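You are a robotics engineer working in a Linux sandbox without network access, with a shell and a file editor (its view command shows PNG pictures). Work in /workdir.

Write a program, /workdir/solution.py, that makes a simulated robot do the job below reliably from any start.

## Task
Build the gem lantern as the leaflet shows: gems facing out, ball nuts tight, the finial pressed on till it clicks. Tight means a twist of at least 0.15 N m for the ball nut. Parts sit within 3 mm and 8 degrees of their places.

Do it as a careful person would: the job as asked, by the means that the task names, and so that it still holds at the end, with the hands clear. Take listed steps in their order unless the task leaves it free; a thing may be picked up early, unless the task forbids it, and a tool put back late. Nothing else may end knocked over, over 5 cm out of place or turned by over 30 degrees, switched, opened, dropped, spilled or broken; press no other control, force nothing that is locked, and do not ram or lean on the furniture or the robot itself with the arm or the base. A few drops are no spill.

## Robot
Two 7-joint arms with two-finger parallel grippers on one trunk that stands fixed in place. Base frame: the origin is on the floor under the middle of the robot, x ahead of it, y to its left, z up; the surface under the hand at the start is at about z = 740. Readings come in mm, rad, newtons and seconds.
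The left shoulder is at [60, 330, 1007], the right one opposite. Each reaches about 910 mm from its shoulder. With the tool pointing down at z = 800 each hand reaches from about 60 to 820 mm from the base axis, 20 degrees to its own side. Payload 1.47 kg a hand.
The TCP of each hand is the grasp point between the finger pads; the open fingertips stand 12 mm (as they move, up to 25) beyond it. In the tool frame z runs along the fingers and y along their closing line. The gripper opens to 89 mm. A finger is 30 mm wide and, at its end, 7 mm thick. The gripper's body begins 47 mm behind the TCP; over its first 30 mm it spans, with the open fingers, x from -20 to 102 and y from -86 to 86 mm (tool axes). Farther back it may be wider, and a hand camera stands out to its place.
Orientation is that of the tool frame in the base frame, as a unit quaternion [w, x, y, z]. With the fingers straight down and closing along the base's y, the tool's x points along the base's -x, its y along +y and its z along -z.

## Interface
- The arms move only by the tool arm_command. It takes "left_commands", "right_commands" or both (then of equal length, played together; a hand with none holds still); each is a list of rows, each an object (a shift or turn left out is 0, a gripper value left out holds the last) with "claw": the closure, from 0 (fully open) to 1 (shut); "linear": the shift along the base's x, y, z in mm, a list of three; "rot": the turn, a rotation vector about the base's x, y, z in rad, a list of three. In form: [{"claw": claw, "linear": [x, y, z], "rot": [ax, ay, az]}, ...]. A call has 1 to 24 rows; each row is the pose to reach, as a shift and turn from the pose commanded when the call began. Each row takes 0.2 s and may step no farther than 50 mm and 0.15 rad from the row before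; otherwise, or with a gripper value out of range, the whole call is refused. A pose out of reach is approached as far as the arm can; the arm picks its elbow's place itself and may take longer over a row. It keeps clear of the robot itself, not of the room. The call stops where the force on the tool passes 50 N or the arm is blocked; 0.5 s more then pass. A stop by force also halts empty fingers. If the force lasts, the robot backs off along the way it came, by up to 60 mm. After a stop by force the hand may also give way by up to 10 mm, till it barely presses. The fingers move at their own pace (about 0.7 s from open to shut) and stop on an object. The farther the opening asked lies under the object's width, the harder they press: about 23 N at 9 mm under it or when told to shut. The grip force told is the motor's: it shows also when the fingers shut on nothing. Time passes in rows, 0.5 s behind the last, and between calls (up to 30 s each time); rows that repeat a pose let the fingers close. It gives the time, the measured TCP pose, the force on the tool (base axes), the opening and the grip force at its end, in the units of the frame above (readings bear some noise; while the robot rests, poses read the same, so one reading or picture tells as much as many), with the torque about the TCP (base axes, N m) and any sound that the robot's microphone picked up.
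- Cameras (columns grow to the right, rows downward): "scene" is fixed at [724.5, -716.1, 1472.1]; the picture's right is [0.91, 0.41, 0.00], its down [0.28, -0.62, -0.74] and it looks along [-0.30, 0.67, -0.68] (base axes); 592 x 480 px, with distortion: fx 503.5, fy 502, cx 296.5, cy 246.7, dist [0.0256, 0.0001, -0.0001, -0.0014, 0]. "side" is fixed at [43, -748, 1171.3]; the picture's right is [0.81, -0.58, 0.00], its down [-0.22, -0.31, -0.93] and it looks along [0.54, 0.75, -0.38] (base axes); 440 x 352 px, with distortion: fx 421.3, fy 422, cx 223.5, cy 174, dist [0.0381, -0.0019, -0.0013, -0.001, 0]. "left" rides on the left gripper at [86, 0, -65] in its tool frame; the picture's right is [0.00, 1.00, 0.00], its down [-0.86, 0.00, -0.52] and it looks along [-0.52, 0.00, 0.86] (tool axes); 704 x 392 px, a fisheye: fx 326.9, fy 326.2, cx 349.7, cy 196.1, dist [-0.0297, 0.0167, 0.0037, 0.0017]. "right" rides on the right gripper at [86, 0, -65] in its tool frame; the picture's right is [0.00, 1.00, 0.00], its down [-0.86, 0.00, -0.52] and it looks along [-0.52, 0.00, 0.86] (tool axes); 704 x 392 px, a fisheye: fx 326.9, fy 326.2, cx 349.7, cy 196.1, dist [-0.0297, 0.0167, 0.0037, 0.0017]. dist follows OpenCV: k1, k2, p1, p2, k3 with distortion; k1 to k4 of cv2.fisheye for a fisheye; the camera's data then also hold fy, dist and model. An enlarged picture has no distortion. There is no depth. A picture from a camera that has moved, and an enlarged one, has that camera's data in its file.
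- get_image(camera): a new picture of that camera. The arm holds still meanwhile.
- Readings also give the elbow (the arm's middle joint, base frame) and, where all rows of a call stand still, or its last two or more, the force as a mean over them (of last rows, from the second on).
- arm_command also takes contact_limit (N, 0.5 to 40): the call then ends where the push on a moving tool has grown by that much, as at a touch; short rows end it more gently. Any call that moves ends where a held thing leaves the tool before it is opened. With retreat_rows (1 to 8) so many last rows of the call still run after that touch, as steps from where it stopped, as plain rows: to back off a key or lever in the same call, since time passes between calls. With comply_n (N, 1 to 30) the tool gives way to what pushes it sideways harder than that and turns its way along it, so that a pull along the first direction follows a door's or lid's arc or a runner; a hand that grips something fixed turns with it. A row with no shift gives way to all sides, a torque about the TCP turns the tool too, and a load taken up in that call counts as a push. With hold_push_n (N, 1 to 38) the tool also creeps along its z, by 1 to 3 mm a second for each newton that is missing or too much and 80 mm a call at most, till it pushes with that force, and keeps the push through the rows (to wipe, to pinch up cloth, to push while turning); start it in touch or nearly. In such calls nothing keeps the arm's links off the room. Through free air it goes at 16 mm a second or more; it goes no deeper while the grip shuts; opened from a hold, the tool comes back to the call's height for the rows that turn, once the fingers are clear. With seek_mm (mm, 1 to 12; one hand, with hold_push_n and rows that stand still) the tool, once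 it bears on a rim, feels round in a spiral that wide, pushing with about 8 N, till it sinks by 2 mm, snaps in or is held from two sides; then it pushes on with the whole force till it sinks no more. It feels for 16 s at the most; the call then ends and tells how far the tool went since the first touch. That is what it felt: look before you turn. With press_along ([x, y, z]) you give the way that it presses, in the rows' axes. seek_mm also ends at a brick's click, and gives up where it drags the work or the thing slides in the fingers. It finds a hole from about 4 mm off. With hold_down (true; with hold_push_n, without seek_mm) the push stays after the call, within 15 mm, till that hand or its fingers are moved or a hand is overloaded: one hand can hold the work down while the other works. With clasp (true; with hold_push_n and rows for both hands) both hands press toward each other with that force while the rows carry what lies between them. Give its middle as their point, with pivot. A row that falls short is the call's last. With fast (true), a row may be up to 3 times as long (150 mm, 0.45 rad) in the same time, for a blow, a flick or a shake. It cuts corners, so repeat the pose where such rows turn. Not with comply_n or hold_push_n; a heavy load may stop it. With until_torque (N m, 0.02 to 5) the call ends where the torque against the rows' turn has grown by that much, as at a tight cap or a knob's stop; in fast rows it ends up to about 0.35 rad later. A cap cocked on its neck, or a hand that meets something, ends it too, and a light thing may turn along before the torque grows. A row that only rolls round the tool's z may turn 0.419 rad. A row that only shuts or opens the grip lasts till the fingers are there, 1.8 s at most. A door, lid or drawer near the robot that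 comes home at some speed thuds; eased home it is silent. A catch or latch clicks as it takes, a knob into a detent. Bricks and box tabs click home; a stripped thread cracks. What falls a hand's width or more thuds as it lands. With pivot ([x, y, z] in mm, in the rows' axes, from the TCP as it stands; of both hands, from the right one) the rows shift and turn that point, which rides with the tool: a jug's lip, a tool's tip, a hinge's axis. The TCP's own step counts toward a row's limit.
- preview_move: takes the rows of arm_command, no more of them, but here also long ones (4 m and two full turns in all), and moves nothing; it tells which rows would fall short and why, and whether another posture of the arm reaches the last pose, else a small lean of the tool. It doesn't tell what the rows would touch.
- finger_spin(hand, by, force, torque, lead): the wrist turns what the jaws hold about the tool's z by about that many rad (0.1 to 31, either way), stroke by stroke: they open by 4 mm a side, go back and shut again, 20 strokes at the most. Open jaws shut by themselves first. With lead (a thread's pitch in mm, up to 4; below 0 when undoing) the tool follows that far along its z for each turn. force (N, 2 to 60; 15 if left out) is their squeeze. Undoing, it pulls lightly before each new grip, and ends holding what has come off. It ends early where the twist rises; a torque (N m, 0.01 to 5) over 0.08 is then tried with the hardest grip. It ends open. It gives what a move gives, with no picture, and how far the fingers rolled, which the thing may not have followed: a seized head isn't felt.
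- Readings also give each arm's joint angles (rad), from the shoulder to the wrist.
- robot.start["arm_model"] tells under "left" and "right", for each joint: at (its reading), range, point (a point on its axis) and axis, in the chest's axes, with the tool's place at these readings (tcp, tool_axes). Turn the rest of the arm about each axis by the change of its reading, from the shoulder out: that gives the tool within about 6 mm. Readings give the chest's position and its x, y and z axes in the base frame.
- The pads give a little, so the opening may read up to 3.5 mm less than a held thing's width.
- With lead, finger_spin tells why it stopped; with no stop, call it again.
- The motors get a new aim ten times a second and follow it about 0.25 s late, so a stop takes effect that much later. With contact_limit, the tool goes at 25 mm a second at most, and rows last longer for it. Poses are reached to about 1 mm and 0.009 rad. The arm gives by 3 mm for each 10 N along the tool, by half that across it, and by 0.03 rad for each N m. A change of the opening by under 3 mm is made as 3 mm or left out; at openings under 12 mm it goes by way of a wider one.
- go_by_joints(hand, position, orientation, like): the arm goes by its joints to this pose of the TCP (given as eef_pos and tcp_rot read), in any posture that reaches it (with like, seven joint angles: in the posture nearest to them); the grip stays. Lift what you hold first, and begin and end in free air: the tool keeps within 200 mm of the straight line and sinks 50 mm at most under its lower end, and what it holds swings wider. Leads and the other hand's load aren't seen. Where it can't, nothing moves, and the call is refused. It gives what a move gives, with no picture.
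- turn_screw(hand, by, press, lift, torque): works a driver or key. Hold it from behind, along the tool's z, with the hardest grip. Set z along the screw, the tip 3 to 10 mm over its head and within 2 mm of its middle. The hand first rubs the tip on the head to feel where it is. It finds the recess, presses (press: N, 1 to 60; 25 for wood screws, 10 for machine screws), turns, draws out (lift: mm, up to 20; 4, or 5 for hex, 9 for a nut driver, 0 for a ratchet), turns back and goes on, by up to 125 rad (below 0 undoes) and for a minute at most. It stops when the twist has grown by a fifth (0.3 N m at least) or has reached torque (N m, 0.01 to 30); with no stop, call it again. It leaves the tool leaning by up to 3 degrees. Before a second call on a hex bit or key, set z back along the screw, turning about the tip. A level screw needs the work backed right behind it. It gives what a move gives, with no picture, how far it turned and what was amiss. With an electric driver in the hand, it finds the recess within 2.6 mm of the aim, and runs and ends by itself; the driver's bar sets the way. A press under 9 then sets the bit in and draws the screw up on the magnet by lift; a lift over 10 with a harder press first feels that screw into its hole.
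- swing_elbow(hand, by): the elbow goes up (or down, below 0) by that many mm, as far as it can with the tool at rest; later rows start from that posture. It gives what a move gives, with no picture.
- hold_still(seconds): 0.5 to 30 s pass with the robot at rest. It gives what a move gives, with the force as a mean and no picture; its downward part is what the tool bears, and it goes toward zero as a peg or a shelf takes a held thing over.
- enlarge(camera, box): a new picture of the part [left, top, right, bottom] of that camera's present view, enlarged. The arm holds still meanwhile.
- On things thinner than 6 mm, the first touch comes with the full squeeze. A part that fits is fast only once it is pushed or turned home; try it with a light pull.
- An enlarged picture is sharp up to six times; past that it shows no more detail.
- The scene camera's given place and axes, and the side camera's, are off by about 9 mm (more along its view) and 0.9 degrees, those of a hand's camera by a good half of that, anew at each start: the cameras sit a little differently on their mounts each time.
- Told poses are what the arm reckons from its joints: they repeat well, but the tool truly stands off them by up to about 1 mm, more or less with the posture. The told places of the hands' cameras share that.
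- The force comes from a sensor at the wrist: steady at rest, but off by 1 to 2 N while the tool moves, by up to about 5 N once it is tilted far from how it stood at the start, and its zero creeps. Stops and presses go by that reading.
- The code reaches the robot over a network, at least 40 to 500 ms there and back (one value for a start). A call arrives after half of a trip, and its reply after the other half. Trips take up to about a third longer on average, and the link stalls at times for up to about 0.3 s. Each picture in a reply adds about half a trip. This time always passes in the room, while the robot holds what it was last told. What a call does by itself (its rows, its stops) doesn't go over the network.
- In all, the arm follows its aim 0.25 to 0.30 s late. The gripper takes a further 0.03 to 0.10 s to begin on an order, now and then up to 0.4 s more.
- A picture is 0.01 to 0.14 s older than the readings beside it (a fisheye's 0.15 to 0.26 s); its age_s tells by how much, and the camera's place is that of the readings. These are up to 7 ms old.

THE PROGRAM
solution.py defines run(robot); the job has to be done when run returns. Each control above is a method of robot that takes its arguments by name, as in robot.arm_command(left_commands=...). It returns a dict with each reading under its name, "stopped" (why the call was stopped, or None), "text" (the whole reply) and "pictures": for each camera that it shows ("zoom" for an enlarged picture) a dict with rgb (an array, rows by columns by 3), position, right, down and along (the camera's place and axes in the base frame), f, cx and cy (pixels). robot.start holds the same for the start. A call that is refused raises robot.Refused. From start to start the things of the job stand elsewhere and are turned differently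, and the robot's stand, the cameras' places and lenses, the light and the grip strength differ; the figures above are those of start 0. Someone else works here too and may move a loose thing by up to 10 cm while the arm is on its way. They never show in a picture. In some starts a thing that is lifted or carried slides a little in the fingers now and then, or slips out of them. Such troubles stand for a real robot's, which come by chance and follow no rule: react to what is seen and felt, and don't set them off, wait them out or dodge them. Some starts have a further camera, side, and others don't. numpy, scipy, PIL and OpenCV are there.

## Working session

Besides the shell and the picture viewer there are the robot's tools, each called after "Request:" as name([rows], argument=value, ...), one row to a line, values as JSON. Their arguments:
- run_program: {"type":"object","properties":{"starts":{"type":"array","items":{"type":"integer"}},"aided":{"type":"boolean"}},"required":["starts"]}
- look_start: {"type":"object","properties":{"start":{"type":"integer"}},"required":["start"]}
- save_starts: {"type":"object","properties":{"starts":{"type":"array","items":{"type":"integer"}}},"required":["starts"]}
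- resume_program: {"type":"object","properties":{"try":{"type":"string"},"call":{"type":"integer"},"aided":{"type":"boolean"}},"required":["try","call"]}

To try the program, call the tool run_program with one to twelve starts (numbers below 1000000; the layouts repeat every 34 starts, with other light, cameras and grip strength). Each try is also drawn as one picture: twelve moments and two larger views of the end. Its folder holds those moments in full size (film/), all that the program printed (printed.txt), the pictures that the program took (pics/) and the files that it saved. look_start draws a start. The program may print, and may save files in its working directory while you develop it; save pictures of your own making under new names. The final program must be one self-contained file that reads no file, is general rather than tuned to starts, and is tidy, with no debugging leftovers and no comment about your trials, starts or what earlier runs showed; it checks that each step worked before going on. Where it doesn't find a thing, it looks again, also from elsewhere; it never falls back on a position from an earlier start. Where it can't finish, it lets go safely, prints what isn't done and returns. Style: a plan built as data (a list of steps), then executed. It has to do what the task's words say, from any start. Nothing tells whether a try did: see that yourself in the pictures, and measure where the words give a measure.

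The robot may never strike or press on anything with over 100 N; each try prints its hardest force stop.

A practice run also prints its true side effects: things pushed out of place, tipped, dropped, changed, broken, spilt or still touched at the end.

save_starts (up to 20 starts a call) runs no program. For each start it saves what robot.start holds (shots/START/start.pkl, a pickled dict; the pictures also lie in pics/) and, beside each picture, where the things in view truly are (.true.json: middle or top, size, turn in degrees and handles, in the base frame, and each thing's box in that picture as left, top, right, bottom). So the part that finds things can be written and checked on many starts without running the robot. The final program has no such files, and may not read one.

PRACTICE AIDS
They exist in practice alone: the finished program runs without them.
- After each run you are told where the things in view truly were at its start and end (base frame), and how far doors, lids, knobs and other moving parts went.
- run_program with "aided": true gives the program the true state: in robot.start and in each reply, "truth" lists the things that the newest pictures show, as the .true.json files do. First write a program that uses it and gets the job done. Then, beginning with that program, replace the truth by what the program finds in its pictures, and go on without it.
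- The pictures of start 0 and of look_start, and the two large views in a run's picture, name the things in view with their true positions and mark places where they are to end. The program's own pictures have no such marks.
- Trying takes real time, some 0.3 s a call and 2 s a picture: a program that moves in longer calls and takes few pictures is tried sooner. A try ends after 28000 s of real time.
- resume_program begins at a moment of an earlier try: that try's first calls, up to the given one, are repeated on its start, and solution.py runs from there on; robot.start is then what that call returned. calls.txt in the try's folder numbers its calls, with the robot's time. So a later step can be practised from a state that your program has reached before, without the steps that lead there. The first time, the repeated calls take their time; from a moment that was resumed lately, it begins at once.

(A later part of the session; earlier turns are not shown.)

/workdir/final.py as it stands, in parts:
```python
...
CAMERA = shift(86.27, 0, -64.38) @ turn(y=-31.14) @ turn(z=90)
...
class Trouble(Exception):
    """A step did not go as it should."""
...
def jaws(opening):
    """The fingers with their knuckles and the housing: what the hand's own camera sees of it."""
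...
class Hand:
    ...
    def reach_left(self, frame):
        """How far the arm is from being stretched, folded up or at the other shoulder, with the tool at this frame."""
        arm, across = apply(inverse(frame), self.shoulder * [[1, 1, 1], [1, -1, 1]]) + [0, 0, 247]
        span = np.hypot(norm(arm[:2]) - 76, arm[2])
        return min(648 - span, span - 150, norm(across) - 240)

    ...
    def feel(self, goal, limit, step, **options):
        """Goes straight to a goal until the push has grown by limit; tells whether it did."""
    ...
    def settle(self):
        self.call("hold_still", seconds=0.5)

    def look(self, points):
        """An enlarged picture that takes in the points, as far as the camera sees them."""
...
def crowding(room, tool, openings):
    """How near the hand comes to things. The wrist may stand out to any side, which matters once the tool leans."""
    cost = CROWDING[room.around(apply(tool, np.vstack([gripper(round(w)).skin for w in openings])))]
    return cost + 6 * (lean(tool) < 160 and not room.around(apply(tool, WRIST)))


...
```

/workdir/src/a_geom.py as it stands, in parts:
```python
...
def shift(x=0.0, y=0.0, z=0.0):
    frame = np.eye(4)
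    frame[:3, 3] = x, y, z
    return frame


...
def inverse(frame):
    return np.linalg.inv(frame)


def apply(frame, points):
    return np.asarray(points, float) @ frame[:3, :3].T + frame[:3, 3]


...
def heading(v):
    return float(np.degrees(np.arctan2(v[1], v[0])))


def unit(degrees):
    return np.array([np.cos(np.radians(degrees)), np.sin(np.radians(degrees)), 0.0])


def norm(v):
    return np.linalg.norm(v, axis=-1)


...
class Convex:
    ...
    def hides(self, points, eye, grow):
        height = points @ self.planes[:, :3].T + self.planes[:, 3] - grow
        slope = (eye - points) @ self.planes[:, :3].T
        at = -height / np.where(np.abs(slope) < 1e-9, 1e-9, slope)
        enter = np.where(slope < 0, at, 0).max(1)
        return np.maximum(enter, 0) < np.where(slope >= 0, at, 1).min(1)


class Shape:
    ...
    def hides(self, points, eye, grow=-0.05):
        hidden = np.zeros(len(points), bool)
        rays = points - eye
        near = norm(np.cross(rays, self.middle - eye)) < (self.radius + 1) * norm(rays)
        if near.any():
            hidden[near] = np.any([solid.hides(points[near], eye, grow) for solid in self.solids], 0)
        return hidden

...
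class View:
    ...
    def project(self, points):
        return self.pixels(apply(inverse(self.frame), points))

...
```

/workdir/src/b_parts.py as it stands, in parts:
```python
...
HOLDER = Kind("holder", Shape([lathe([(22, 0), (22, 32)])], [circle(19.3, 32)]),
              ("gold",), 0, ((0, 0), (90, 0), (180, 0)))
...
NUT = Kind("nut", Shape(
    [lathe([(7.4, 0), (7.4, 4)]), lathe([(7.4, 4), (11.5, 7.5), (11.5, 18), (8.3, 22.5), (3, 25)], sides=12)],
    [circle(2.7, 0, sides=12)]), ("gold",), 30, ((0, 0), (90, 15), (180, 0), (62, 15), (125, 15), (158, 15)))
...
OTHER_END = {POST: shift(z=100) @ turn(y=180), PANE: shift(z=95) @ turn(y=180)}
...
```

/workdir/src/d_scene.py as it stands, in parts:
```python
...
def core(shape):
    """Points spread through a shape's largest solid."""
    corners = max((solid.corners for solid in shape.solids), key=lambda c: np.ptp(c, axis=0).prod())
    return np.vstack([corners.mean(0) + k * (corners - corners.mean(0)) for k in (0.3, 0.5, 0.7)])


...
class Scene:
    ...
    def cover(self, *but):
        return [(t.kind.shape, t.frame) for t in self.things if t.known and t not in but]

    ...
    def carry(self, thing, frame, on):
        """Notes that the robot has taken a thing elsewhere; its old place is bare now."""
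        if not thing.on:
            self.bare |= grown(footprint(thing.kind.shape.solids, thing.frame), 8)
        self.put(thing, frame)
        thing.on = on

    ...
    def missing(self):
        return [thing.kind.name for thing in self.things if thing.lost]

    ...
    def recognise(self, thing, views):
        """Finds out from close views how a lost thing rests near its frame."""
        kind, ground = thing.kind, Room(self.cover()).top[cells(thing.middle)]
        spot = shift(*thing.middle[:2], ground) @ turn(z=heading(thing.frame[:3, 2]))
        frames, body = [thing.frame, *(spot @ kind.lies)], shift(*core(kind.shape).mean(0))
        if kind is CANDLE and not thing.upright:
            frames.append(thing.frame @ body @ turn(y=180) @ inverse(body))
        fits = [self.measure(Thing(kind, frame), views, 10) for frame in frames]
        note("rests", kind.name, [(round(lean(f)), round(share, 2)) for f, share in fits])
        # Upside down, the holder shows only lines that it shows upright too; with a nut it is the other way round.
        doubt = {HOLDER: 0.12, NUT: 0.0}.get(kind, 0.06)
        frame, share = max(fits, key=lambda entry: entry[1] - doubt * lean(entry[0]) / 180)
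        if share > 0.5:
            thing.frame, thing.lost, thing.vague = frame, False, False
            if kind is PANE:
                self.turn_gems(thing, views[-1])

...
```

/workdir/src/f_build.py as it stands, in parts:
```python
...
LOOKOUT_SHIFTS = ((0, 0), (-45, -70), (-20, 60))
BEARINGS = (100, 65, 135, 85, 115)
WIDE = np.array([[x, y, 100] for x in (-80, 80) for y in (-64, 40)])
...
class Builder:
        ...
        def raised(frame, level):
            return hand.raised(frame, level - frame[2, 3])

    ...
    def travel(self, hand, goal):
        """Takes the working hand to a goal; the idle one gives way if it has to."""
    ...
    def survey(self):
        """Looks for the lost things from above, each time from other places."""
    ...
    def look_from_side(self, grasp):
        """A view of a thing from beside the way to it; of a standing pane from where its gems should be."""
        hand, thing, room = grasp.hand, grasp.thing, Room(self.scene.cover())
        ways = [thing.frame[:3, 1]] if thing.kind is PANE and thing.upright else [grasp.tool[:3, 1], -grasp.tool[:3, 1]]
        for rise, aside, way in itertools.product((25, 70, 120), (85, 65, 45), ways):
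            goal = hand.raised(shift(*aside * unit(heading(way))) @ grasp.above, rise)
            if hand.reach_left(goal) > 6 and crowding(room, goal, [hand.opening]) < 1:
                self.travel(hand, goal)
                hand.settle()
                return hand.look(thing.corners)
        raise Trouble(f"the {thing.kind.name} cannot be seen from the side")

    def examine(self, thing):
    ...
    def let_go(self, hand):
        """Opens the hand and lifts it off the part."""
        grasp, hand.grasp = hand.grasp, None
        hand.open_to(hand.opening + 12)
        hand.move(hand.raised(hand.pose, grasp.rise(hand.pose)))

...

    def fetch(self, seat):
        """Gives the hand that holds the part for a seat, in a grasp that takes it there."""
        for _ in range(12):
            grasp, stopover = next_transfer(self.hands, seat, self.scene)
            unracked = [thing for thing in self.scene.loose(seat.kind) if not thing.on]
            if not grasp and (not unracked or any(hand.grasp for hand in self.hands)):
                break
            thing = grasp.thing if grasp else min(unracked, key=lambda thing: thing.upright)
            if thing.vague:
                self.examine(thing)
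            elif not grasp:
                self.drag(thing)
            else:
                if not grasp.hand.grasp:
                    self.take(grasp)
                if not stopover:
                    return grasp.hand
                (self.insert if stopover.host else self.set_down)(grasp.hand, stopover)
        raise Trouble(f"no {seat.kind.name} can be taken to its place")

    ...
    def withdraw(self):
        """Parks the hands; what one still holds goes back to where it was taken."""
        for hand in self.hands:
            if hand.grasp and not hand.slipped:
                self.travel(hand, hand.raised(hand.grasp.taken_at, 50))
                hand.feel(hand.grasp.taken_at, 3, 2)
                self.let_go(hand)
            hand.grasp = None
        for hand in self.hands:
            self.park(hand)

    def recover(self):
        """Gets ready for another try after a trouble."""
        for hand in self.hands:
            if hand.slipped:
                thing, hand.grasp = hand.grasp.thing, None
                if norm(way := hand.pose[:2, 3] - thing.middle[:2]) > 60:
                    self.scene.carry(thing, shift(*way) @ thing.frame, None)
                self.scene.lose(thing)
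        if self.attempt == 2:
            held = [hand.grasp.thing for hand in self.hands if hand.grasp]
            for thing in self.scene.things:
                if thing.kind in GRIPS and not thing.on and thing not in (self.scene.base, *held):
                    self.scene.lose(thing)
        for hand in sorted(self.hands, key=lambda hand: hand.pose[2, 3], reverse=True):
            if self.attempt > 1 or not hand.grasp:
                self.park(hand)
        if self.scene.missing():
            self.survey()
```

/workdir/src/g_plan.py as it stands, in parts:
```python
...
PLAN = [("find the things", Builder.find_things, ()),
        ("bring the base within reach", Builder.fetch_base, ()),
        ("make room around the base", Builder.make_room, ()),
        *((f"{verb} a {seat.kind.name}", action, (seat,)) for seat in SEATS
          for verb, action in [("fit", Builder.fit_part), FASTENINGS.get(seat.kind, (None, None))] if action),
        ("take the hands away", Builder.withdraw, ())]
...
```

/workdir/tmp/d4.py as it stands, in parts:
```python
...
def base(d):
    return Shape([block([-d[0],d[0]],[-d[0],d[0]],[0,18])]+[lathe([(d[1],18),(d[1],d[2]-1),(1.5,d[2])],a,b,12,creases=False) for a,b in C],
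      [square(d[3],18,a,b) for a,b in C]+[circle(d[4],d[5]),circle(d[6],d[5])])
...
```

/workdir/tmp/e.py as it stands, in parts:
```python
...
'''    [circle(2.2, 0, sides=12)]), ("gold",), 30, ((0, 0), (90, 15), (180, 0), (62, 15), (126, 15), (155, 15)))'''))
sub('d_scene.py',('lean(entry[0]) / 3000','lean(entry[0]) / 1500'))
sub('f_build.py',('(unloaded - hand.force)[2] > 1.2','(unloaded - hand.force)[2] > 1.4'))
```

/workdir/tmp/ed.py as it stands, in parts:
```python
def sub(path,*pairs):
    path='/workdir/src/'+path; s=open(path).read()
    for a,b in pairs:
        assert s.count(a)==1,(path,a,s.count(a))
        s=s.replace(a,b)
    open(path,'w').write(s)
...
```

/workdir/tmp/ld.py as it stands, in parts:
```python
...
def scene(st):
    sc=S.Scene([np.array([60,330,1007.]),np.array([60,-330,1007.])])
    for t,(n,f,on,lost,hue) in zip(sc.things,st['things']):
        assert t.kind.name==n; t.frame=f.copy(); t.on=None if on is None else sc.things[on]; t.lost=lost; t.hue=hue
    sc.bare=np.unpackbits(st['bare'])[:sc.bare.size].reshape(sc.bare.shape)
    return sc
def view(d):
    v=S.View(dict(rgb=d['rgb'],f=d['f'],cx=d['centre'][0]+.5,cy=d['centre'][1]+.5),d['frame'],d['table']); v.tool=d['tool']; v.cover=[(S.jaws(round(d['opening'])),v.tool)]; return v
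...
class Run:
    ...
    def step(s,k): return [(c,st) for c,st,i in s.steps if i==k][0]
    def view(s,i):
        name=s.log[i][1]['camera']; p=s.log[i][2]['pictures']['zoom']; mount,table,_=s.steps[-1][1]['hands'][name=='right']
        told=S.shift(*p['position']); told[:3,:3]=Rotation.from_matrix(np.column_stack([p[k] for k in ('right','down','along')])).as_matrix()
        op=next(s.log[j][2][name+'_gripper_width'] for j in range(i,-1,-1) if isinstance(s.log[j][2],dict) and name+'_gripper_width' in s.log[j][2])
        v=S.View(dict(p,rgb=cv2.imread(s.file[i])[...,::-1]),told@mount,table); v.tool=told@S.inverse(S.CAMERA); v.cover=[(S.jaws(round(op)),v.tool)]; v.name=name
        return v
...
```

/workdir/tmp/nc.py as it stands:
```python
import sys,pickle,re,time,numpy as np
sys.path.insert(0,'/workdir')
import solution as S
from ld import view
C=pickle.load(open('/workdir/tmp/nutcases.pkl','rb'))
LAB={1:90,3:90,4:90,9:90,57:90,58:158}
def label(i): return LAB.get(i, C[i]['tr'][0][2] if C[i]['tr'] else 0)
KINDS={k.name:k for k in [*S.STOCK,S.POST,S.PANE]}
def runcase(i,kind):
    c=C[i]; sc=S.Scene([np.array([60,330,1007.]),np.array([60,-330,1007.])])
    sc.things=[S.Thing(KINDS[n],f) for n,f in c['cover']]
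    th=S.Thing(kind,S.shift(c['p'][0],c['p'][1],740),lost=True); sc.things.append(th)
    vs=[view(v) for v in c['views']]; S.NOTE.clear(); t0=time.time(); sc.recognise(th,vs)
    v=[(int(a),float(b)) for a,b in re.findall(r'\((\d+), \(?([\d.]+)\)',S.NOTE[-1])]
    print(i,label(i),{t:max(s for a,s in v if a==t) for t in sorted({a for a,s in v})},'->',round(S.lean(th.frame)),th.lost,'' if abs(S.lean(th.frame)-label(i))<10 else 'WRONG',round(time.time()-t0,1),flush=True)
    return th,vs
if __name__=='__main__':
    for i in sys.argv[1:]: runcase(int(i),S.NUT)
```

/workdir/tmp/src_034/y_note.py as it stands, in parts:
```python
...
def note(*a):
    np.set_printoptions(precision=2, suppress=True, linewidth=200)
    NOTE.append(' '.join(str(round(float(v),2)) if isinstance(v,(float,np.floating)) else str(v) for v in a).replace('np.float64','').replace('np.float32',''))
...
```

```bash
cd /workdir/tmp && python3 - <<'E'
from ed import *
sub('d_scene.py',
('''        # Upside down, the holder shows only lines that it shows upright too; with a nut it is the other way round.
        doubt = {HOLDER: 0.12, NUT: 0.0}.get(kind, 0.06)
''','''        # Upside down, the holder shows only lines that it shows upright too.
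        doubt = 0.12 if kind is HOLDER else 0.06
'''))
sub('f_build.py',
('''        for rise, aside, way in itertools.product((25, 70, 120), (85, 65, 45), ways):
            goal = hand.raised(shift(*aside * unit(heading(way))) @ grasp.above, rise)
            if hand.reach_left(goal) > 6 and crowding(room, goal, [hand.opening]) < 1:
                self.travel(hand, goal)
                hand.settle()
                return hand.look(thing.corners)
        raise Trouble(f"the {thing.kind.name} cannot be seen from the side")
''','''        goals = [hand.raised(shift(*aside * unit(heading(way))) @ grasp.above, rise)
                 for rise, aside, way in itertools.product((25, 70, 120), (85, 65, 45), ways)]
        goals = [goal for goal in goals if hand.reach_left(goal) > 6 and crowding(room, goal, [hand.opening]) < 1]
        if not goals:
            raise Trouble(f"the {thing.kind.name} cannot be seen from the side")

        def behind_fingers(goal):
            points = apply(inverse(goal) @ thing.frame, core(thing.kind.shape))
            return jaws(round(hand.opening)).hides(points, CAMERA[:3, 3]).mean() > 0.4

        note(" side", [int(behind_fingers(goal)) for goal in goals])
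        self.travel(hand, min(goals, key=behind_fingers))
        hand.settle()
        return hand.look(thing.corners)
'''),
('''    def fetch(self, seat):''','''    def put_back(self, hand):
        """Sets the held part down where it was taken."""
        grasp = hand.grasp
        self.travel(hand, hand.raised(grasp.taken_at, 50))
        hand.feel(shift(z=-3) @ grasp.taken_at, 3, 2)
        self.scene.carry(grasp.thing, hand.pose @ grasp.in_hand, None)
        self.let_go(hand)
        grasp.thing.vague = True

    def fetch(self, seat):'''),
('''                self.travel(hand, hand.raised(hand.grasp.taken_at, 50))
                hand.feel(hand.grasp.taken_at, 3, 2)
                self.let_go(hand)
            hand.grasp = None''','''                self.put_back(hand)
            hand.grasp = None'''),
('''        if self.attempt == 2:
            held''','''        if self.attempt % 3 == 2:
            held'''),
('''        if self.scene.missing():
            self.survey()
''','''        if self.scene.missing():
            self.survey()
        if self.attempt % 2 == 0 and self.scene.base.known:
            for hand in self.hands:
                if hand.grasp and hand.grasp.thing.kind not in OTHER_END:
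                    self.put_back(hand)
'''),
('BEARINGS = (100, 65, 135, 85, 115)','BEARINGS = (100, 65, 135, 85, 115, 75, 125, 100)'))
E
cd .. && ./mk.sh && cd tmp && cat > t2.py <<'E'
from ld import *
for run in ['036_start372','036_start344','035_start312','036_start353']:
    R=Run(run); out=[]
    for k in range(3,26):
        try: c,st=R.step(k); c2,_=R.step(k+1)
        except: continue
        sc=scene(st); i=next((i for i in R.looks if c<=i<c2),None)
        if i is None: continue
        v=R.view(i); kind=S.PLAN[k][2][0].kind if S.PLAN[k][2] else None
        if kind not in (S.PANE,S.FINIAL): continue
        th=min([t for t in sc.things if t.kind is kind],key=lambda t:np.linalg.norm(v.project(t.middle)-v.size/2))
        p=S.apply(S.inverse(v.tool)@th.frame,S.core(kind.shape))
        out.append((kind.name,round(v.cover[0][0].hides(p,S.CAMERA[:3,3]).mean(),2)))
    print(run,[(a,float(b)) for a,b in out])
E
python3 t2.py
```

```text
036_start372 [('pane', 0.0), ('pane', 0.0), ('pane', 0.0), ('pane', 0.0), ('finial', 0.0), ('finial', 0.0)]
036_start344 [('pane', 0.0), ('pane', 0.0), ('pane', 0.0), ('pane', 0.0), ('finial', 0.0), ('finial', 0.0)]
035_start312 [('pane', 0.0), ('pane', 0.0), ('pane', 0.0), ('pane', 0.0), ('finial', 0.0), ('finial', 0.0)]
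036_start353 [('pane', 0.04), ('pane', 0.0), ('pane', 0.0), ('pane', 0.0), ('finial', 0.0), ('finial', 0.0)]
```

```bash
cd /workdir && cp -r src tmp/src_037 && python3 -c "import solution; print(len(solution.PLAN), solution.TRIES)"
```

```text
26 8
```

Request:
run_program(starts=[376,379,382,385,388,391,394,396,398,401,404,407])

```text
start 376: the program ran to its end; ended at 2216 s after 849 calls; force stops 0; side effects: none; picture: runs/037_start376/film.png
truly, at the start (base frame, mm): lantern base middle [677.0, 54.0, 804.0], turned 118.0 degrees; grooved post middle [543.0, 373.0, 802.0], turned -83.0 degrees; gem pane middle [561.0, 239.0, 793.0], turned -102.0 degrees; grooved post middle [595.0, 379.0, 802.0], turned -83.0 degrees; gem pane middle [608.0, 229.0, 793.0], turned -102.0 degrees; grooved post middle [646.0, 385.0, 802.0], turned -83.0 degrees; gem pane middle [702.0, 209.0, 793.0], turned -102.0 degrees; grooved post middle [698.0, 392.0, 802.0], turned -83.0 degrees; gem pane middle [655.0, 219.0, 793.0], turned -102.0 degrees; votive holder middle [590.0, -254.0, 756.0], turned 146.0 degrees; votive candle middle [660.0, -142.0, 779.0], turned 73.0 degrees; lantern top middle [438.0, -61.0, 749.0], turned -7.0 degrees; lantern dome middle [666.0, -213.0, 762.0], turned -5.0 degrees; ball nut middle [444.0, -164.0, 752.0], turned 8.0 degrees; ball nut middle [521.0, -271.0, 752.0], turned -18.0 degrees; ball nut middle [550.0, 44.0, 752.0], turned 35.0 degrees
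truly, at the end (base frame, mm): lantern base middle [625.0, 72.0, 804.0], turned 118.0 degrees; grooved post middle [644.0, 131.0, 804.0], turned -152.0 degrees; gem pane middle [604.0, 112.0, 805.0], turned -152.0 degrees; grooved post middle [566.0, 90.0, 804.0], turned -154.0 degrees; gem pane middle [585.0, 50.0, 805.0], turned -62.0 degrees; grooved post middle [607.0, 12.0, 804.0], turned -61.0 degrees; gem pane middle [647.0, 32.0, 805.0], turned 28.0 degrees; grooved post middle [685.0, 53.0, 804.0], turned -63.0 degrees; gem pane middle [666.0, 92.0, 805.0], turned 118.0 degrees; votive holder middle [626.0, 72.0, 774.0], turned 114.0 degrees; votive candle middle [627.0, 72.0, 801.0], turned 40.0 degrees; lantern top middle [626.0, 71.0, 863.0], turned 28.0 degrees; lantern dome middle [626.0, 72.0, 887.0], turned 23.0 degrees; ball nut middle [566.0, 90.0, 871.0], turned 5.0 degrees; ball nut middle [607.0, 12.0, 871.0], turned -32.0 degrees; ball nut middle [644.0, 131.0, 871.0], turned 95.0 degrees
The lantern is built.

start 379: the program ran to its end; ended at 1963 s after 879 calls; force stops 0; side effects: none; picture: runs/037_start379/film.png
truly, at the start (base frame, mm): lantern base middle [422.0, 86.0, 804.0], turned -179.0 degrees; grooved post middle [507.0, 442.0, 802.0], turned -109.0 degrees; gem pane middle [427.0, 267.0, 793.0], turned -88.0 degrees; grooved post middle [556.0, 425.0, 802.0], turned -109.0 degrees; gem pane middle [475.0, 268.0, 793.0], turned -88.0 degrees; grooved post middle [605.0, 407.0, 802.0], turned -109.0 degrees; gem pane middle [571.0, 271.0, 793.0], turned -88.0 degrees; grooved post middle [654.0, 390.0, 802.0], turned -109.0 degrees; gem pane middle [523.0, 270.0, 793.0], turned -88.0 degrees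; votive holder middle [621.0, 10.0, 756.0], turned -164.0 degrees; votive candle middle [583.0, -217.0, 779.0], turned 83.0 degrees; lantern top middle [434.0, -53.0, 749.0], turned 178.0 degrees; lantern dome middle [378.0, -349.0, 762.0], turned 43.0 degrees; ball nut middle [456.0, -245.0, 752.0], turned -122.0 degrees; ball nut middle [587.0, -86.0, 752.0], turned -152.0 degrees; ball nut middle [392.0, -188.0, 752.0], turned -160.0 degrees
truly, at the end (base frame, mm): lantern base middle [422.0, 85.0, 804.0], turned -179.0 degrees; grooved post middle [378.0, 40.0, 804.0], turned -180.0 degrees; gem pane middle [423.0, 39.0, 805.0], turned 1.0 degrees; grooved post middle [377.0, 128.0, 804.0], turned -89.0 degrees; gem pane middle [377.0, 84.0, 805.0], turned -90.0 degrees; grooved post middle [465.0, 129.0, 804.0], turned -89.0 degrees; gem pane middle [422.0, 129.0, 805.0], turned -179.0 degrees; grooved post middle [467.0, 41.0, 804.0], turned -179.0 degrees; gem pane middle [468.0, 85.0, 805.0], turned 91.0 degrees; votive holder middle [422.0, 85.0, 774.0], turned -163.0 degrees; votive candle middle [423.0, 85.0, 801.0], turned 114.0 degrees; lantern top middle [422.0, 84.0, 863.0], turned -89.0 degrees; lantern dome middle [423.0, 83.0, 887.0], turned 74.0 degrees; ball nut middle [377.0, 128.0, 871.0], turned -119.0 degrees; ball nut middle [466.0, 42.0, 871.0], turned -159.0 degrees; ball nut middle [465.0, 130.0, 871.0], turned -143.0 degrees
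The lantern is built.

start 382: the program ran to its end; ended at 2426 s after 1101 calls; force stops 0; side effects: none; picture: runs/037_start382/film.png
truly, at the start (base frame, mm): lantern base middle [626.0, 157.0, 804.0], turned 71.0 degrees; grooved post middle [397.0, 465.0, 802.0], turned -85.0 degrees; gem pane middle [392.0, 338.0, 793.0], turned -97.0 degrees; grooved post middle [449.0, 469.0, 802.0], turned -85.0 degrees; gem pane middle [440.0, 332.0, 793.0], turned -97.0 degrees; grooved post middle [500.0, 474.0, 802.0], turned -85.0 degrees; gem pane middle [535.0, 321.0, 793.0], turned -97.0 degrees; grooved post middle [552.0, 478.0, 802.0], turned -85.0 degrees; gem pane middle [488.0, 327.0, 793.0], turned -97.0 degrees; votive holder middle [655.0, -106.0, 756.0], turned -143.0 degrees; votive candle middle [755.0, -269.0, 779.0], turned -6.0 degrees; lantern top middle [466.0, 127.0, 749.0], turned -2.0 degrees; lantern dome middle [730.0, -199.0, 762.0], turned -8.0 degrees; ball nut middle [736.0, -77.0, 752.0], turned -3.0 degrees; ball nut middle [594.0, -253.0, 752.0], turned -27.0 degrees; ball nut middle [460.0, -177.0, 752.0], turned 154.0 degrees
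truly, at the end (base frame, mm): lantern base middle [627.0, 157.0, 804.0], turned 71.0 degrees; grooved post middle [683.0, 184.0, 804.0], turned -109.0 degrees; gem pane middle [585.0, 172.0, 805.0], turned -109.0 degrees; grooved post middle [655.0, 101.0, 804.0], turned -19.0 degrees; gem pane middle [643.0, 200.0, 805.0], turned 161.0 degrees; grooved post middle [571.0, 130.0, 804.0], turned -21.0 degrees; gem pane middle [671.0, 142.0, 805.0], turned 71.0 degrees; grooved post middle [600.0, 213.0, 804.0], turned -19.0 degrees; gem pane middle [613.0, 114.0, 805.0], turned -19.0 degrees; votive holder middle [627.0, 157.0, 774.0], turned -73.0 degrees; votive candle middle [628.0, 157.0, 801.0], turned 35.0 degrees; lantern top middle [628.0, 156.0, 863.0], turned 71.0 degrees; lantern dome middle [627.0, 157.0, 887.0], turned 17.0 degrees; ball nut middle [683.0, 184.0, 871.0], turned 37.0 degrees; ball nut middle [571.0, 130.0, 871.0], turned -30.0 degrees; ball nut middle [600.0, 213.0, 871.0], turned 168.0 degrees
Could not fit a finial: no finial can be taken to its place.
Not done: fit a finial; press home a finial

start 385: the program ran to its end; ended at 2437 s after 981 calls; force stops 0; side effects: none; picture: runs/037_start385/film.png
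truly, at the start (base frame, mm): lantern base middle [657.0, 104.0, 804.0], turned 10.0 degrees; grooved post middle [456.0, 373.0, 802.0], turned -77.0 degrees; gem pane middle [553.0, 263.0, 793.0], turned -99.0 degrees; grooved post middle [506.0, 384.0, 802.0], turned -77.0 degrees; gem pane middle [600.0, 255.0, 793.0], turned -99.0 degrees; grooved post middle [556.0, 396.0, 802.0], turned -77.0 degrees; gem pane middle [695.0, 240.0, 793.0], turned -99.0 degrees; grooved post middle [607.0, 408.0, 802.0], turned -77.0 degrees; gem pane middle [647.0, 247.0, 793.0], turned -99.0 degrees; votive holder middle [664.0, -179.0, 756.0], turned 135.0 degrees; votive candle middle [666.0, -46.0, 779.0], turned -88.0 degrees; lantern top middle [496.0, 6.0, 749.0], turned -20.0 degrees; lantern dome middle [576.0, -171.0, 762.0], turned -152.0 degrees; ball nut middle [442.0, -193.0, 752.0], turned -158.0 degrees; ball nut middle [420.0, -139.0, 752.0], turned -169.0 degrees; ball nut middle [387.0, -311.0, 752.0], turned -17.0 degrees
truly, at the end (base frame, mm): lantern base middle [621.0, 117.0, 804.0], turned 9.0 degrees; grooved post middle [658.0, 168.0, 804.0], turned -81.0 degrees; gem pane middle [614.0, 162.0, 805.0], turned -171.0 degrees; grooved post middle [570.0, 154.0, 804.0], turned -81.0 degrees; gem pane middle [576.0, 110.0, 805.0], turned -81.0 degrees; grooved post middle [585.0, 67.0, 804.0], turned -82.0 degrees; gem pane middle [629.0, 72.0, 805.0], turned 9.0 degrees; grooved post middle [672.0, 80.0, 804.0], turned -81.0 degrees; gem pane middle [666.0, 124.0, 805.0], turned 99.0 degrees; votive holder middle [621.0, 118.0, 774.0], turned 174.0 degrees; votive candle middle [621.0, 118.0, 801.0], turned -29.0 degrees; lantern top middle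 [621.0, 118.0, 863.0], turned 9.0 degrees; lantern dome middle [621.0, 117.0, 887.0], turned -69.0 degrees; ball nut middle [570.0, 154.0, 871.0], turned -147.0 degrees; ball nut middle [657.0, 168.0, 871.0], turned -128.0 degrees; ball nut middle [584.0, 67.0, 871.0], turned -38.0 degrees
The lantern is built.

start 388: the program ran to its end; ended at 2099 s after 850 calls; force stops 0; side effects: none; picture: runs/037_start388/film.png
truly, at the start (base frame, mm): lantern base middle [502.0, 159.0, 804.0], turned 91.0 degrees; grooved post middle [481.0, 462.0, 802.0], turned -94.0 degrees; gem pane middle [449.0, 346.0, 793.0], turned -93.0 degrees; grooved post middle [532.0, 459.0, 802.0], turned -94.0 degrees; gem pane middle [497.0, 343.0, 793.0], turned -93.0 degrees; grooved post middle [584.0, 455.0, 802.0], turned -94.0 degrees; gem pane middle [593.0, 339.0, 793.0], turned -93.0 degrees; grooved post middle [636.0, 452.0, 802.0], turned -94.0 degrees; gem pane middle [545.0, 341.0, 793.0], turned -93.0 degrees; votive holder middle [374.0, 27.0, 756.0], turned 7.0 degrees; votive candle middle [499.0, -211.0, 779.0], turned 40.0 degrees; lantern top middle [497.0, -50.0, 749.0], turned -140.0 degrees; lantern dome middle [586.0, -234.0, 762.0], turned 165.0 degrees; ball nut middle [475.0, -312.0, 752.0], turned -67.0 degrees; ball nut middle [431.0, -276.0, 752.0], turned 175.0 degrees; ball nut middle [597.0, -307.0, 752.0], turned 172.0 degrees
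truly, at the end (base frame, mm): lantern base middle [503.0, 159.0, 804.0], turned 91.0 degrees; grooved post middle [460.0, 113.0, 804.0], turned -89.0 degrees; gem pane middle [502.0, 204.0, 805.0], turned -179.0 degrees; grooved post middle [458.0, 202.0, 804.0], turned -89.0 degrees; gem pane middle [458.0, 158.0, 805.0], turned -89.0 degrees; grooved post middle [546.0, 204.0, 804.0], turned 1.0 degrees; gem pane middle [505.0, 113.0, 805.0], turned 1.0 degrees; grooved post middle [549.0, 115.0, 804.0], turned -89.0 degrees; gem pane middle [549.0, 160.0, 805.0], turned 91.0 degrees; votive holder middle [503.0, 159.0, 774.0], turned 39.0 degrees; votive candle middle [503.0, 160.0, 801.0], turned 72.0 degrees; lantern top middle [503.0, 159.0, 863.0], turned -89.0 degrees; lantern dome middle [504.0, 159.0, 887.0], turned -179.0 degrees; ball nut middle [460.0, 114.0, 871.0], turned -73.0 degrees; ball nut middle [546.0, 204.0, 871.0], turned -120.0 degrees; ball nut middle [458.0, 202.0, 871.0], turned 160.0 degrees
The lantern is built.

start 391: the program ran to its end; ended at 2403 s after 935 calls; force stops 0; side effects: none; picture: runs/037_start391/film.png
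truly, at the start (base frame, mm): lantern base middle [445.0, 54.0, 804.0], turned -162.0 degrees; grooved post middle [412.0, 436.0, 802.0], turned -86.0 degrees; gem pane middle [407.0, 339.0, 793.0], turned -115.0 degrees; grooved post middle [463.0, 439.0, 802.0], turned -86.0 degrees; gem pane middle [450.0, 319.0, 793.0], turned -115.0 degrees; grooved post middle [515.0, 443.0, 802.0], turned -86.0 degrees; gem pane middle [537.0, 278.0, 793.0], turned -115.0 degrees; grooved post middle [567.0, 447.0, 802.0], turned -86.0 degrees; gem pane middle [494.0, 298.0, 793.0], turned -115.0 degrees; votive holder middle [660.0, 115.0, 756.0], turned 75.0 degrees; votive candle middle [638.0, -3.0, 779.0], turned -31.0 degrees; lantern top middle [389.0, -126.0, 749.0], turned 84.0 degrees; lantern dome middle [576.0, 144.0, 762.0], turned -37.0 degrees; ball nut middle [459.0, -261.0, 752.0], turned -107.0 degrees; ball nut middle [607.0, -194.0, 752.0], turned -59.0 degrees; ball nut middle [589.0, -297.0, 752.0], turned 1.0 degrees
truly, at the end (base frame, mm): lantern base middle [446.0, 54.0, 804.0], turned -163.0 degrees; grooved post middle [502.0, 25.0, 804.0], turned -163.0 degrees; gem pane middle [433.0, 97.0, 805.0], turned -163.0 degrees; grooved post middle [418.0, -1.0, 804.0], turned -73.0 degrees; gem pane middle [490.0, 67.0, 805.0], turned 108.0 degrees; grooved post middle [392.0, 83.0, 804.0], turned -72.0 degrees; gem pane middle [461.0, 10.0, 805.0], turned 17.0 degrees; grooved post middle [476.0, 109.0, 804.0], turned -73.0 degrees; gem pane middle [404.0, 40.0, 805.0], turned -73.0 degrees; votive holder middle [447.0, 54.0, 774.0], turned 63.0 degrees; votive candle middle [447.0, 54.0, 801.0], turned -29.0 degrees; lantern top middle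 [447.0, 54.0, 863.0], turned 107.0 degrees; lantern dome middle [447.0, 54.0, 887.0], turned -35.0 degrees; ball nut middle [502.0, 25.0, 871.0], turned 103.0 degrees; ball nut middle [391.0, 83.0, 871.0], turned -62.0 degrees; ball nut middle [475.0, 109.0, 871.0], turned -10.0 degrees
The lantern is built.

start 394: the program ran to its end; ended at 2447 s after 1116 calls; force stops 0; side effects: none; picture: runs/037_start394/film.png
truly, at the start (base frame, mm): lantern base middle [666.0, 94.0, 804.0], turned 111.0 degrees; grooved post middle [541.0, 386.0, 802.0], turned -81.0 degrees; gem pane middle [405.0, 194.0, 793.0], turned -61.0 degrees; grooved post middle [592.0, 394.0, 802.0], turned -81.0 degrees; gem pane middle [447.0, 217.0, 793.0], turned -61.0 degrees; grooved post middle [644.0, 402.0, 802.0], turned -81.0 degrees; gem pane middle [531.0, 262.0, 793.0], turned -61.0 degrees; grooved post middle [695.0, 410.0, 802.0], turned -81.0 degrees; gem pane middle [489.0, 240.0, 793.0], turned -61.0 degrees; votive holder middle [482.0, -183.0, 756.0], turned 109.0 degrees; votive candle middle [614.0, -53.0, 779.0], turned 77.0 degrees; lantern top middle [458.0, -14.0, 749.0], turned 40.0 degrees; lantern dome middle [714.0, -146.0, 762.0], turned 94.0 degrees; ball nut middle [640.0, -277.0, 752.0], turned -112.0 degrees; ball nut middle [398.0, -285.0, 752.0], turned 8.0 degrees; ball nut middle [625.0, -150.0, 752.0], turned 164.0 degrees
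truly, at the end (base frame, mm): lantern base middle [626.0, 126.0, 804.0], turned 110.0 degrees; grooved post middle [652.0, 183.0, 804.0], turned -70.0 degrees; gem pane middle [642.0, 83.0, 805.0], turned 20.0 degrees; grooved post middle [569.0, 152.0, 804.0], turned -72.0 degrees; gem pane middle [583.0, 109.0, 805.0], turned -69.0 degrees; grooved post middle [599.0, 69.0, 804.0], turned -160.0 degrees; gem pane middle [610.0, 168.0, 805.0], turned -159.0 degrees; grooved post middle [682.0, 99.0, 804.0], turned -70.0 degrees; gem pane middle [669.0, 141.0, 805.0], turned 110.0 degrees; votive holder middle [626.0, 125.0, 774.0], turned 145.0 degrees; votive candle middle [627.0, 125.0, 801.0], turned 97.0 degrees; lantern top middle [625.0, 125.0, 863.0], turned 110.0 degrees; lantern dome middle [625.0, 125.0, 887.0], turned 112.0 degrees; ball nut middle [600.0, 69.0, 871.0], turned -136.0 degrees; ball nut middle [569.0, 152.0, 871.0], turned 46.0 degrees; ball nut middle [682.0, 100.0, 871.0], turned 36.0 degrees
The lantern is built.

start 396: the program ran to its end; ended at 4111 s after 1726 calls; force stops 1, the hardest at 50 N; side effects: none; picture: runs/037_start396/film.png
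truly, at the start (base frame, mm): lantern base middle [628.0, -45.0, 804.0], turned 176.0 degrees; grooved post middle [540.0, 362.0, 802.0], turned -110.0 degrees; gem pane middle [688.0, 153.0, 793.0], turned -83.0 degrees; grooved post middle [588.0, 344.0, 802.0], turned -110.0 degrees; gem pane middle [736.0, 159.0, 793.0], turned -83.0 degrees; grooved post middle [637.0, 326.0, 802.0], turned -110.0 degrees; gem pane middle [831.0, 172.0, 793.0], turned -83.0 degrees; grooved post middle [685.0, 308.0, 802.0], turned -110.0 degrees; gem pane middle [784.0, 165.0, 793.0], turned -83.0 degrees; votive holder middle [512.0, 43.0, 756.0], turned 16.0 degrees; votive candle middle [489.0, -105.0, 779.0], turned -163.0 degrees; lantern top middle [557.0, -234.0, 749.0], turned -4.0 degrees; lantern dome middle [733.0, -367.0, 762.0], turned -16.0 degrees; ball nut middle [715.0, -166.0, 752.0], turned 176.0 degrees; ball nut middle [601.0, -432.0, 752.0], turned -96.0 degrees; ball nut middle [514.0, -344.0, 752.0], turned 64.0 degrees
truly, at the end (base frame, mm): lantern base middle [604.0, 20.0, 804.0], turned 177.0 degrees; grooved post middle [650.0, 62.0, 804.0], turned -92.0 degrees; gem pane middle [559.0, 23.0, 805.0], turned -93.0 degrees; grooved post middle [562.0, 67.0, 804.0], turned -92.0 degrees; gem pane middle [602.0, -25.0, 805.0], turned -3.0 degrees; grooved post middle [558.0, -21.0, 804.0], turned -91.0 degrees; gem pane middle [650.0, 18.0, 805.0], turned 87.0 degrees; grooved post middle [645.0, -26.0, 804.0], turned -94.0 degrees; gem pane middle [607.0, 66.0, 805.0], turned 177.0 degrees; votive holder middle [604.0, 20.0, 774.0], turned 28.0 degrees; votive candle middle [605.0, 20.0, 801.0], turned -150.0 degrees; lantern top middle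 [604.0, 21.0, 863.0], turned -3.0 degrees; lantern dome middle [605.0, 21.0, 887.0], turned 11.0 degrees; ball nut middle [650.0, 62.0, 871.0], turned -155.0 degrees; ball nut middle [562.0, 67.0, 871.0], turned -119.0 degrees; ball nut middle [557.0, -21.0, 871.0], turned 63.0 degrees
The lantern is built.

start 398: the program ran to its end; ended at 2074 s after 828 calls; force stops 0; side effects: none; picture: runs/037_start398/film.png
truly, at the start (base frame, mm): lantern base middle [639.0, 18.0, 804.0], turned 13.0 degrees; grooved post middle [562.0, 334.0, 802.0], turned -104.0 degrees; gem pane middle [486.0, 181.0, 793.0], turned -88.0 degrees; grooved post middle [612.0, 321.0, 802.0], turned -104.0 degrees; gem pane middle [534.0, 183.0, 793.0], turned -88.0 degrees; grooved post middle [662.0, 308.0, 802.0], turned -104.0 degrees; gem pane middle [630.0, 186.0, 793.0], turned -88.0 degrees; grooved post middle [712.0, 295.0, 802.0], turned -104.0 degrees; gem pane middle [582.0, 184.0, 793.0], turned -88.0 degrees; votive holder middle [698.0, -160.0, 756.0], turned -149.0 degrees; votive candle middle [460.0, -28.0, 779.0], turned -150.0 degrees; lantern top middle [505.0, -251.0, 749.0], turned 76.0 degrees; lantern dome middle [574.0, -404.0, 762.0], turned -18.0 degrees; ball nut middle [617.0, -300.0, 752.0], turned -143.0 degrees; ball nut middle [486.0, -406.0, 752.0], turned -171.0 degrees; ball nut middle [545.0, -135.0, 752.0], turned -34.0 degrees
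truly, at the end (base frame, mm): lantern base middle [586.0, 49.0, 804.0], turned 13.0 degrees; grooved post middle [533.0, 82.0, 804.0], turned -79.0 degrees; gem pane middle [596.0, 4.0, 805.0], turned 13.0 degrees; grooved post middle [619.0, 102.0, 804.0], turned -77.0 degrees; gem pane middle [542.0, 38.0, 805.0], turned -77.0 degrees; grooved post middle [553.0, -4.0, 804.0], turned -79.0 degrees; gem pane middle [576.0, 92.0, 805.0], turned -167.0 degrees; grooved post middle [639.0, 16.0, 804.0], turned -77.0 degrees; gem pane middle [631.0, 59.0, 805.0], turned 103.0 degrees; votive holder middle [586.0, 48.0, 774.0], turned -136.0 degrees; votive candle middle [587.0, 48.0, 801.0], turned -122.0 degrees; lantern top middle [587.0, 48.0, 863.0], turned 103.0 degrees; lantern dome middle [587.0, 48.0, 887.0], turned 9.0 degrees; ball nut middle [553.0, -4.0, 871.0], turned -162.0 degrees; ball nut middle [533.0, 82.0, 871.0], turned -172.0 degrees; ball nut middle [619.0, 101.0, 871.0], turned -32.0 degrees
The lantern is built.

start 401: the program ran to its end; ended at 2003 s after 871 calls; force stops 0; side effects: none; picture: runs/037_start401/film.png
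truly, at the start (base frame, mm): lantern base middle [575.0, 43.0, 804.0], turned -92.0 degrees; grooved post middle [410.0, 388.0, 802.0], turned -126.0 degrees; gem pane middle [607.0, 269.0, 793.0], turned -96.0 degrees; grooved post middle [452.0, 358.0, 802.0], turned -126.0 degrees; gem pane middle [654.0, 264.0, 793.0], turned -96.0 degrees; grooved post middle [494.0, 328.0, 802.0], turned -126.0 degrees; gem pane middle [750.0, 254.0, 793.0], turned -96.0 degrees; grooved post middle [536.0, 297.0, 802.0], turned -126.0 degrees; gem pane middle [702.0, 259.0, 793.0], turned -96.0 degrees; votive holder middle [437.0, 147.0, 756.0], turned -129.0 degrees; votive candle middle [433.0, -267.0, 779.0], turned -176.0 degrees; lantern top middle [471.0, -142.0, 749.0], turned -80.0 degrees; lantern dome middle [669.0, -135.0, 762.0], turned 175.0 degrees; ball nut middle [576.0, -122.0, 752.0], turned -85.0 degrees; ball nut middle [482.0, -244.0, 752.0], turned 68.0 degrees; ball nut middle [611.0, -181.0, 752.0], turned -88.0 degrees
truly, at the end (base frame, mm): lantern base middle [575.0, 43.0, 804.0], turned -92.0 degrees; grooved post middle [621.0, 85.0, 804.0], turned 179.0 degrees; gem pane middle [530.0, 44.0, 805.0], turned -92.0 degrees; grooved post middle [618.0, -3.0, 804.0], turned -92.0 degrees; gem pane middle [574.0, -3.0, 805.0], turned -2.0 degrees; grooved post middle [530.0, 0.0, 804.0], turned -92.0 degrees; gem pane middle [621.0, 40.0, 805.0], turned 88.0 degrees; grooved post middle [533.0, 88.0, 804.0], turned -93.0 degrees; gem pane middle [577.0, 87.0, 805.0], turned 178.0 degrees; votive holder middle [575.0, 42.0, 774.0], turned -130.0 degrees; votive candle middle [575.0, 43.0, 801.0], turned -148.0 degrees; lantern top middle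 [576.0, 42.0, 863.0], turned -2.0 degrees; lantern dome middle [576.0, 43.0, 887.0], turned 174.0 degrees; ball nut middle [530.0, 0.0, 871.0], turned -114.0 degrees; ball nut middle [532.0, 88.0, 871.0], turned 51.0 degrees; ball nut middle [618.0, -3.0, 871.0], turned -135.0 degrees
The lantern is built.

start 404: the program ran to its end; ended at 2465 s after 1002 calls; force stops 0; side effects: none; picture: runs/037_start404/film.png
truly, at the start (base frame, mm): lantern base middle [705.0, 149.0, 804.0], turned 49.0 degrees; grooved post middle [579.0, 493.0, 802.0], turned -92.0 degrees; gem pane middle [608.0, 332.0, 793.0], turned -90.0 degrees; grooved post middle [631.0, 491.0, 802.0], turned -92.0 degrees; gem pane middle [656.0, 332.0, 793.0], turned -90.0 degrees; grooved post middle [683.0, 489.0, 802.0], turned -92.0 degrees; gem pane middle [752.0, 331.0, 793.0], turned -90.0 degrees; grooved post middle [735.0, 487.0, 802.0], turned -92.0 degrees; gem pane middle [704.0, 332.0, 793.0], turned -90.0 degrees; votive holder middle [589.0, -215.0, 756.0], turned 28.0 degrees; votive candle middle [680.0, 20.0, 779.0], turned -120.0 degrees; lantern top middle [525.0, -61.0, 749.0], turned -177.0 degrees; lantern dome middle [655.0, -57.0, 762.0], turned 80.0 degrees; ball nut middle [823.0, -61.0, 752.0], turned -3.0 degrees; ball nut middle [843.0, -13.0, 752.0], turned -25.0 degrees; ball nut middle [762.0, -228.0, 752.0], turned 157.0 degrees
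truly, at the end (base frame, mm): lantern base middle [643.0, 185.0, 804.0], turned 49.0 degrees; grooved post middle [639.0, 248.0, 804.0], turned -41.0 degrees; gem pane middle [610.0, 215.0, 805.0], turned -131.0 degrees; grooved post middle [581.0, 181.0, 804.0], turned -42.0 degrees; gem pane middle [614.0, 151.0, 805.0], turned -42.0 degrees; grooved post middle [647.0, 123.0, 804.0], turned -42.0 degrees; gem pane middle [678.0, 155.0, 805.0], turned 49.0 degrees; grooved post middle [705.0, 189.0, 804.0], turned -41.0 degrees; gem pane middle [673.0, 219.0, 805.0], turned 138.0 degrees; votive holder middle [643.0, 185.0, 774.0], turned 101.0 degrees; votive candle middle [644.0, 185.0, 801.0], turned -101.0 degrees; lantern top middle [644.0, 185.0, 863.0], turned -132.0 degrees; lantern dome middle [643.0, 185.0, 887.0], turned 156.0 degrees; ball nut middle [647.0, 123.0, 871.0], turned -27.0 degrees; ball nut middle [705.0, 189.0, 871.0], turned -39.0 degrees; ball nut middle [581.0, 181.0, 871.0], turned 157.0 degrees
The lantern is built.

start 407: the program ran to its end; ended at 2317 s after 849 calls; force stops 0; side effects: none; picture: runs/037_start407/film.png
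truly, at the start (base frame, mm): lantern base middle [530.0, 37.0, 804.0], turned -154.0 degrees; grooved post middle [507.0, 338.0, 802.0], turned -69.0 degrees; gem pane middle [530.0, 240.0, 793.0], turned -96.0 degrees; grooved post middle [556.0, 357.0, 802.0], turned -69.0 degrees; gem pane middle [578.0, 235.0, 793.0], turned -96.0 degrees; grooved post middle [604.0, 376.0, 802.0], turned -69.0 degrees; gem pane middle [674.0, 225.0, 793.0], turned -96.0 degrees; grooved post middle [652.0, 395.0, 802.0], turned -69.0 degrees; gem pane middle [626.0, 230.0, 793.0], turned -96.0 degrees; votive holder middle [494.0, -382.0, 756.0], turned 144.0 degrees; votive candle middle [641.0, -276.0, 779.0], turned 170.0 degrees; lantern top middle [727.0, 25.0, 749.0], turned 53.0 degrees; lantern dome middle [538.0, -219.0, 762.0], turned 128.0 degrees; ball nut middle [679.0, -161.0, 752.0], turned 62.0 degrees; ball nut middle [735.0, -143.0, 752.0], turned -63.0 degrees; ball nut middle [805.0, -322.0, 752.0], turned -155.0 degrees
truly, at the end (base frame, mm): lantern base middle [529.0, 37.0, 804.0], turned -153.0 degrees; grooved post middle [469.0, 56.0, 804.0], turned -63.0 degrees; gem pane middle [508.0, 77.0, 805.0], turned -153.0 degrees; grooved post middle [509.0, -22.0, 804.0], turned -154.0 degrees; gem pane middle [488.0, 16.0, 805.0], turned -63.0 degrees; grooved post middle [547.0, 96.0, 804.0], turned -153.0 degrees; gem pane middle [549.0, -3.0, 805.0], turned 27.0 degrees; grooved post middle [588.0, 18.0, 804.0], turned -63.0 degrees; gem pane middle [569.0, 58.0, 805.0], turned 117.0 degrees; votive holder middle [529.0, 37.0, 774.0], turned 108.0 degrees; votive candle middle [530.0, 37.0, 801.0], turned 152.0 degrees; lantern top middle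 [528.0, 36.0, 863.0], turned 117.0 degrees; lantern dome middle [529.0, 37.0, 887.0], turned 140.0 degrees; ball nut middle [548.0, 97.0, 871.0], turned 45.0 degrees; ball nut middle [510.0, -22.0, 871.0], turned -83.0 degrees; ball nut middle [588.0, 18.0, 871.0], turned 144.0 degrees
The lantern is built.
```

```bash
cd /workdir; grep 'TROUBLE\|CRASH' runs/037_*/notes.txt | cut -c1-200; echo; awk '/^STEP 23/,0' runs/037_start382/notes.txt | cut -c1-260 | head -90
```

```text
runs/037_start379/notes.txt:TROUBLE 1467.7 the nut is no longer where it was
runs/037_start382/notes.txt:TROUBLE 1979.7 the finial slipped out of the fingers
runs/037_start382/notes.txt:TROUBLE 2046.5 no finial can be taken to its place
runs/037_start382/notes.txt:TROUBLE 2108.6 no finial can be taken to its place
runs/037_start382/notes.txt:TROUBLE 2172.3 no finial can be taken to its place
runs/037_start382/notes.txt:TROUBLE 2236.6 no finial can be taken to its place
runs/037_start382/notes.txt:TROUBLE 2298.6 no finial can be taken to its place
runs/037_start382/notes.txt:TROUBLE 2360.4 no finial can be taken to its place
runs/037_start382/notes.txt:TROUBLE 2425.9 no finial can be taken to its place
runs/037_start385/notes.txt:TROUBLE 233.8 the holder is no longer where it was
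runs/037_start385/notes.txt:TROUBLE 2131.5 the dome slipped out of the fingers
runs/037_start391/notes.txt:TROUBLE 906.1 the nut slipped out of the fingers
runs/037_start394/notes.txt:TROUBLE 686.4 the pane slipped out of the fingers
runs/037_start394/notes.txt:TROUBLE 1711.5 the nut slipped out of the fingers
runs/037_start394/notes.txt:TROUBLE 1894.0 the nut slipped out of the fingers
runs/037_start396/notes.txt:TROUBLE 397.7 the post slipped out of the fingers
runs/037_start396/notes.txt:TROUBLE 624.4 the post did not go in
runs/037_start396/notes.txt:TROUBLE 814.5 the post did not go in
runs/037_start396/notes.txt:TROUBLE 1055.9 the post did not go in
runs/037_start396/notes.txt:TROUBLE 1171.5 the post did not go in
runs/037_start396/notes.txt:TROUBLE 1371.0 the post did not go in
runs/037_start396/notes.txt:TROUBLE 1504.2 the post did not go in
runs/037_start404/notes.txt:TROUBLE 2062.1 the dome slipped out of the fingers
runs/037_start404/notes.txt:TROUBLE 2245.9 the finial is no longer where it was
runs/037_start407/notes.txt:TROUBLE 143.2 the holder is no longer where it was

STEP 23 778 fit_part 230
plan finial 8.12 ('right', 20, 35) None
 side [0, 0, 0, 0, 0, 0, 0, 0, 0, 0, 0, 0, 0, 0, 0, 0, 0, 0]
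rests finial [(90, (0.8)), (90, (0.96)), (90, (0.51)), (90, (0.51)), (90, (0.62)), (90, (0.61)), (90, (0.53)), (90, (0.57)), (90, (0.64)), (90, (0.8)), (90, (0.51)), (90, (0.5)), (90, (0.58)), (90, (0.56)), (90, (0.53)), (90, (0.53)), (90, (0.62))]
examined [ 427.37 -275.42  750.3 ] 90.0 d113
plan finial 7.64 ('left', 20, 45) None
 side [0, 0, 0, 0, 1, 1, 0, 0, 1, 1, 1, 1, 0, 0, 1, 1, 1, 1]
see finial left [ 434.24 -293.19  750.3 ] [ 0.35 -0.45  0.  ] 90.0 0.95 d114
see finial left [ 434.06 -293.07  750.85] [-0.18  0.12  0.55] 90.0 0.95 d115
 grip 20.7 [0.7 0.1 4.4] 23.3 45.05
TROUBLE 1979.7 the finial slipped out of the fingers
finial []
plan finial inf None None
TROUBLE 2046.5 no finial can be taken to its place
finial []
plan finial inf None None
TROUBLE 2108.6 no finial can be taken to its place
finial []
plan finial inf None None
TROUBLE 2172.3 no finial can be taken to its place
finial []
plan finial inf None None
TROUBLE 2236.6 no finial can be taken to its place
finial []
plan finial inf None None
TROUBLE 2298.6 no finial can be taken to its place
finial []
plan finial inf None None
TROUBLE 2360.4 no finial can be taken to its place
finial []
plan finial inf None None
TROUBLE 2425.9 no finial can be taken to its place
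STEP 24 1101 withdraw 285
```

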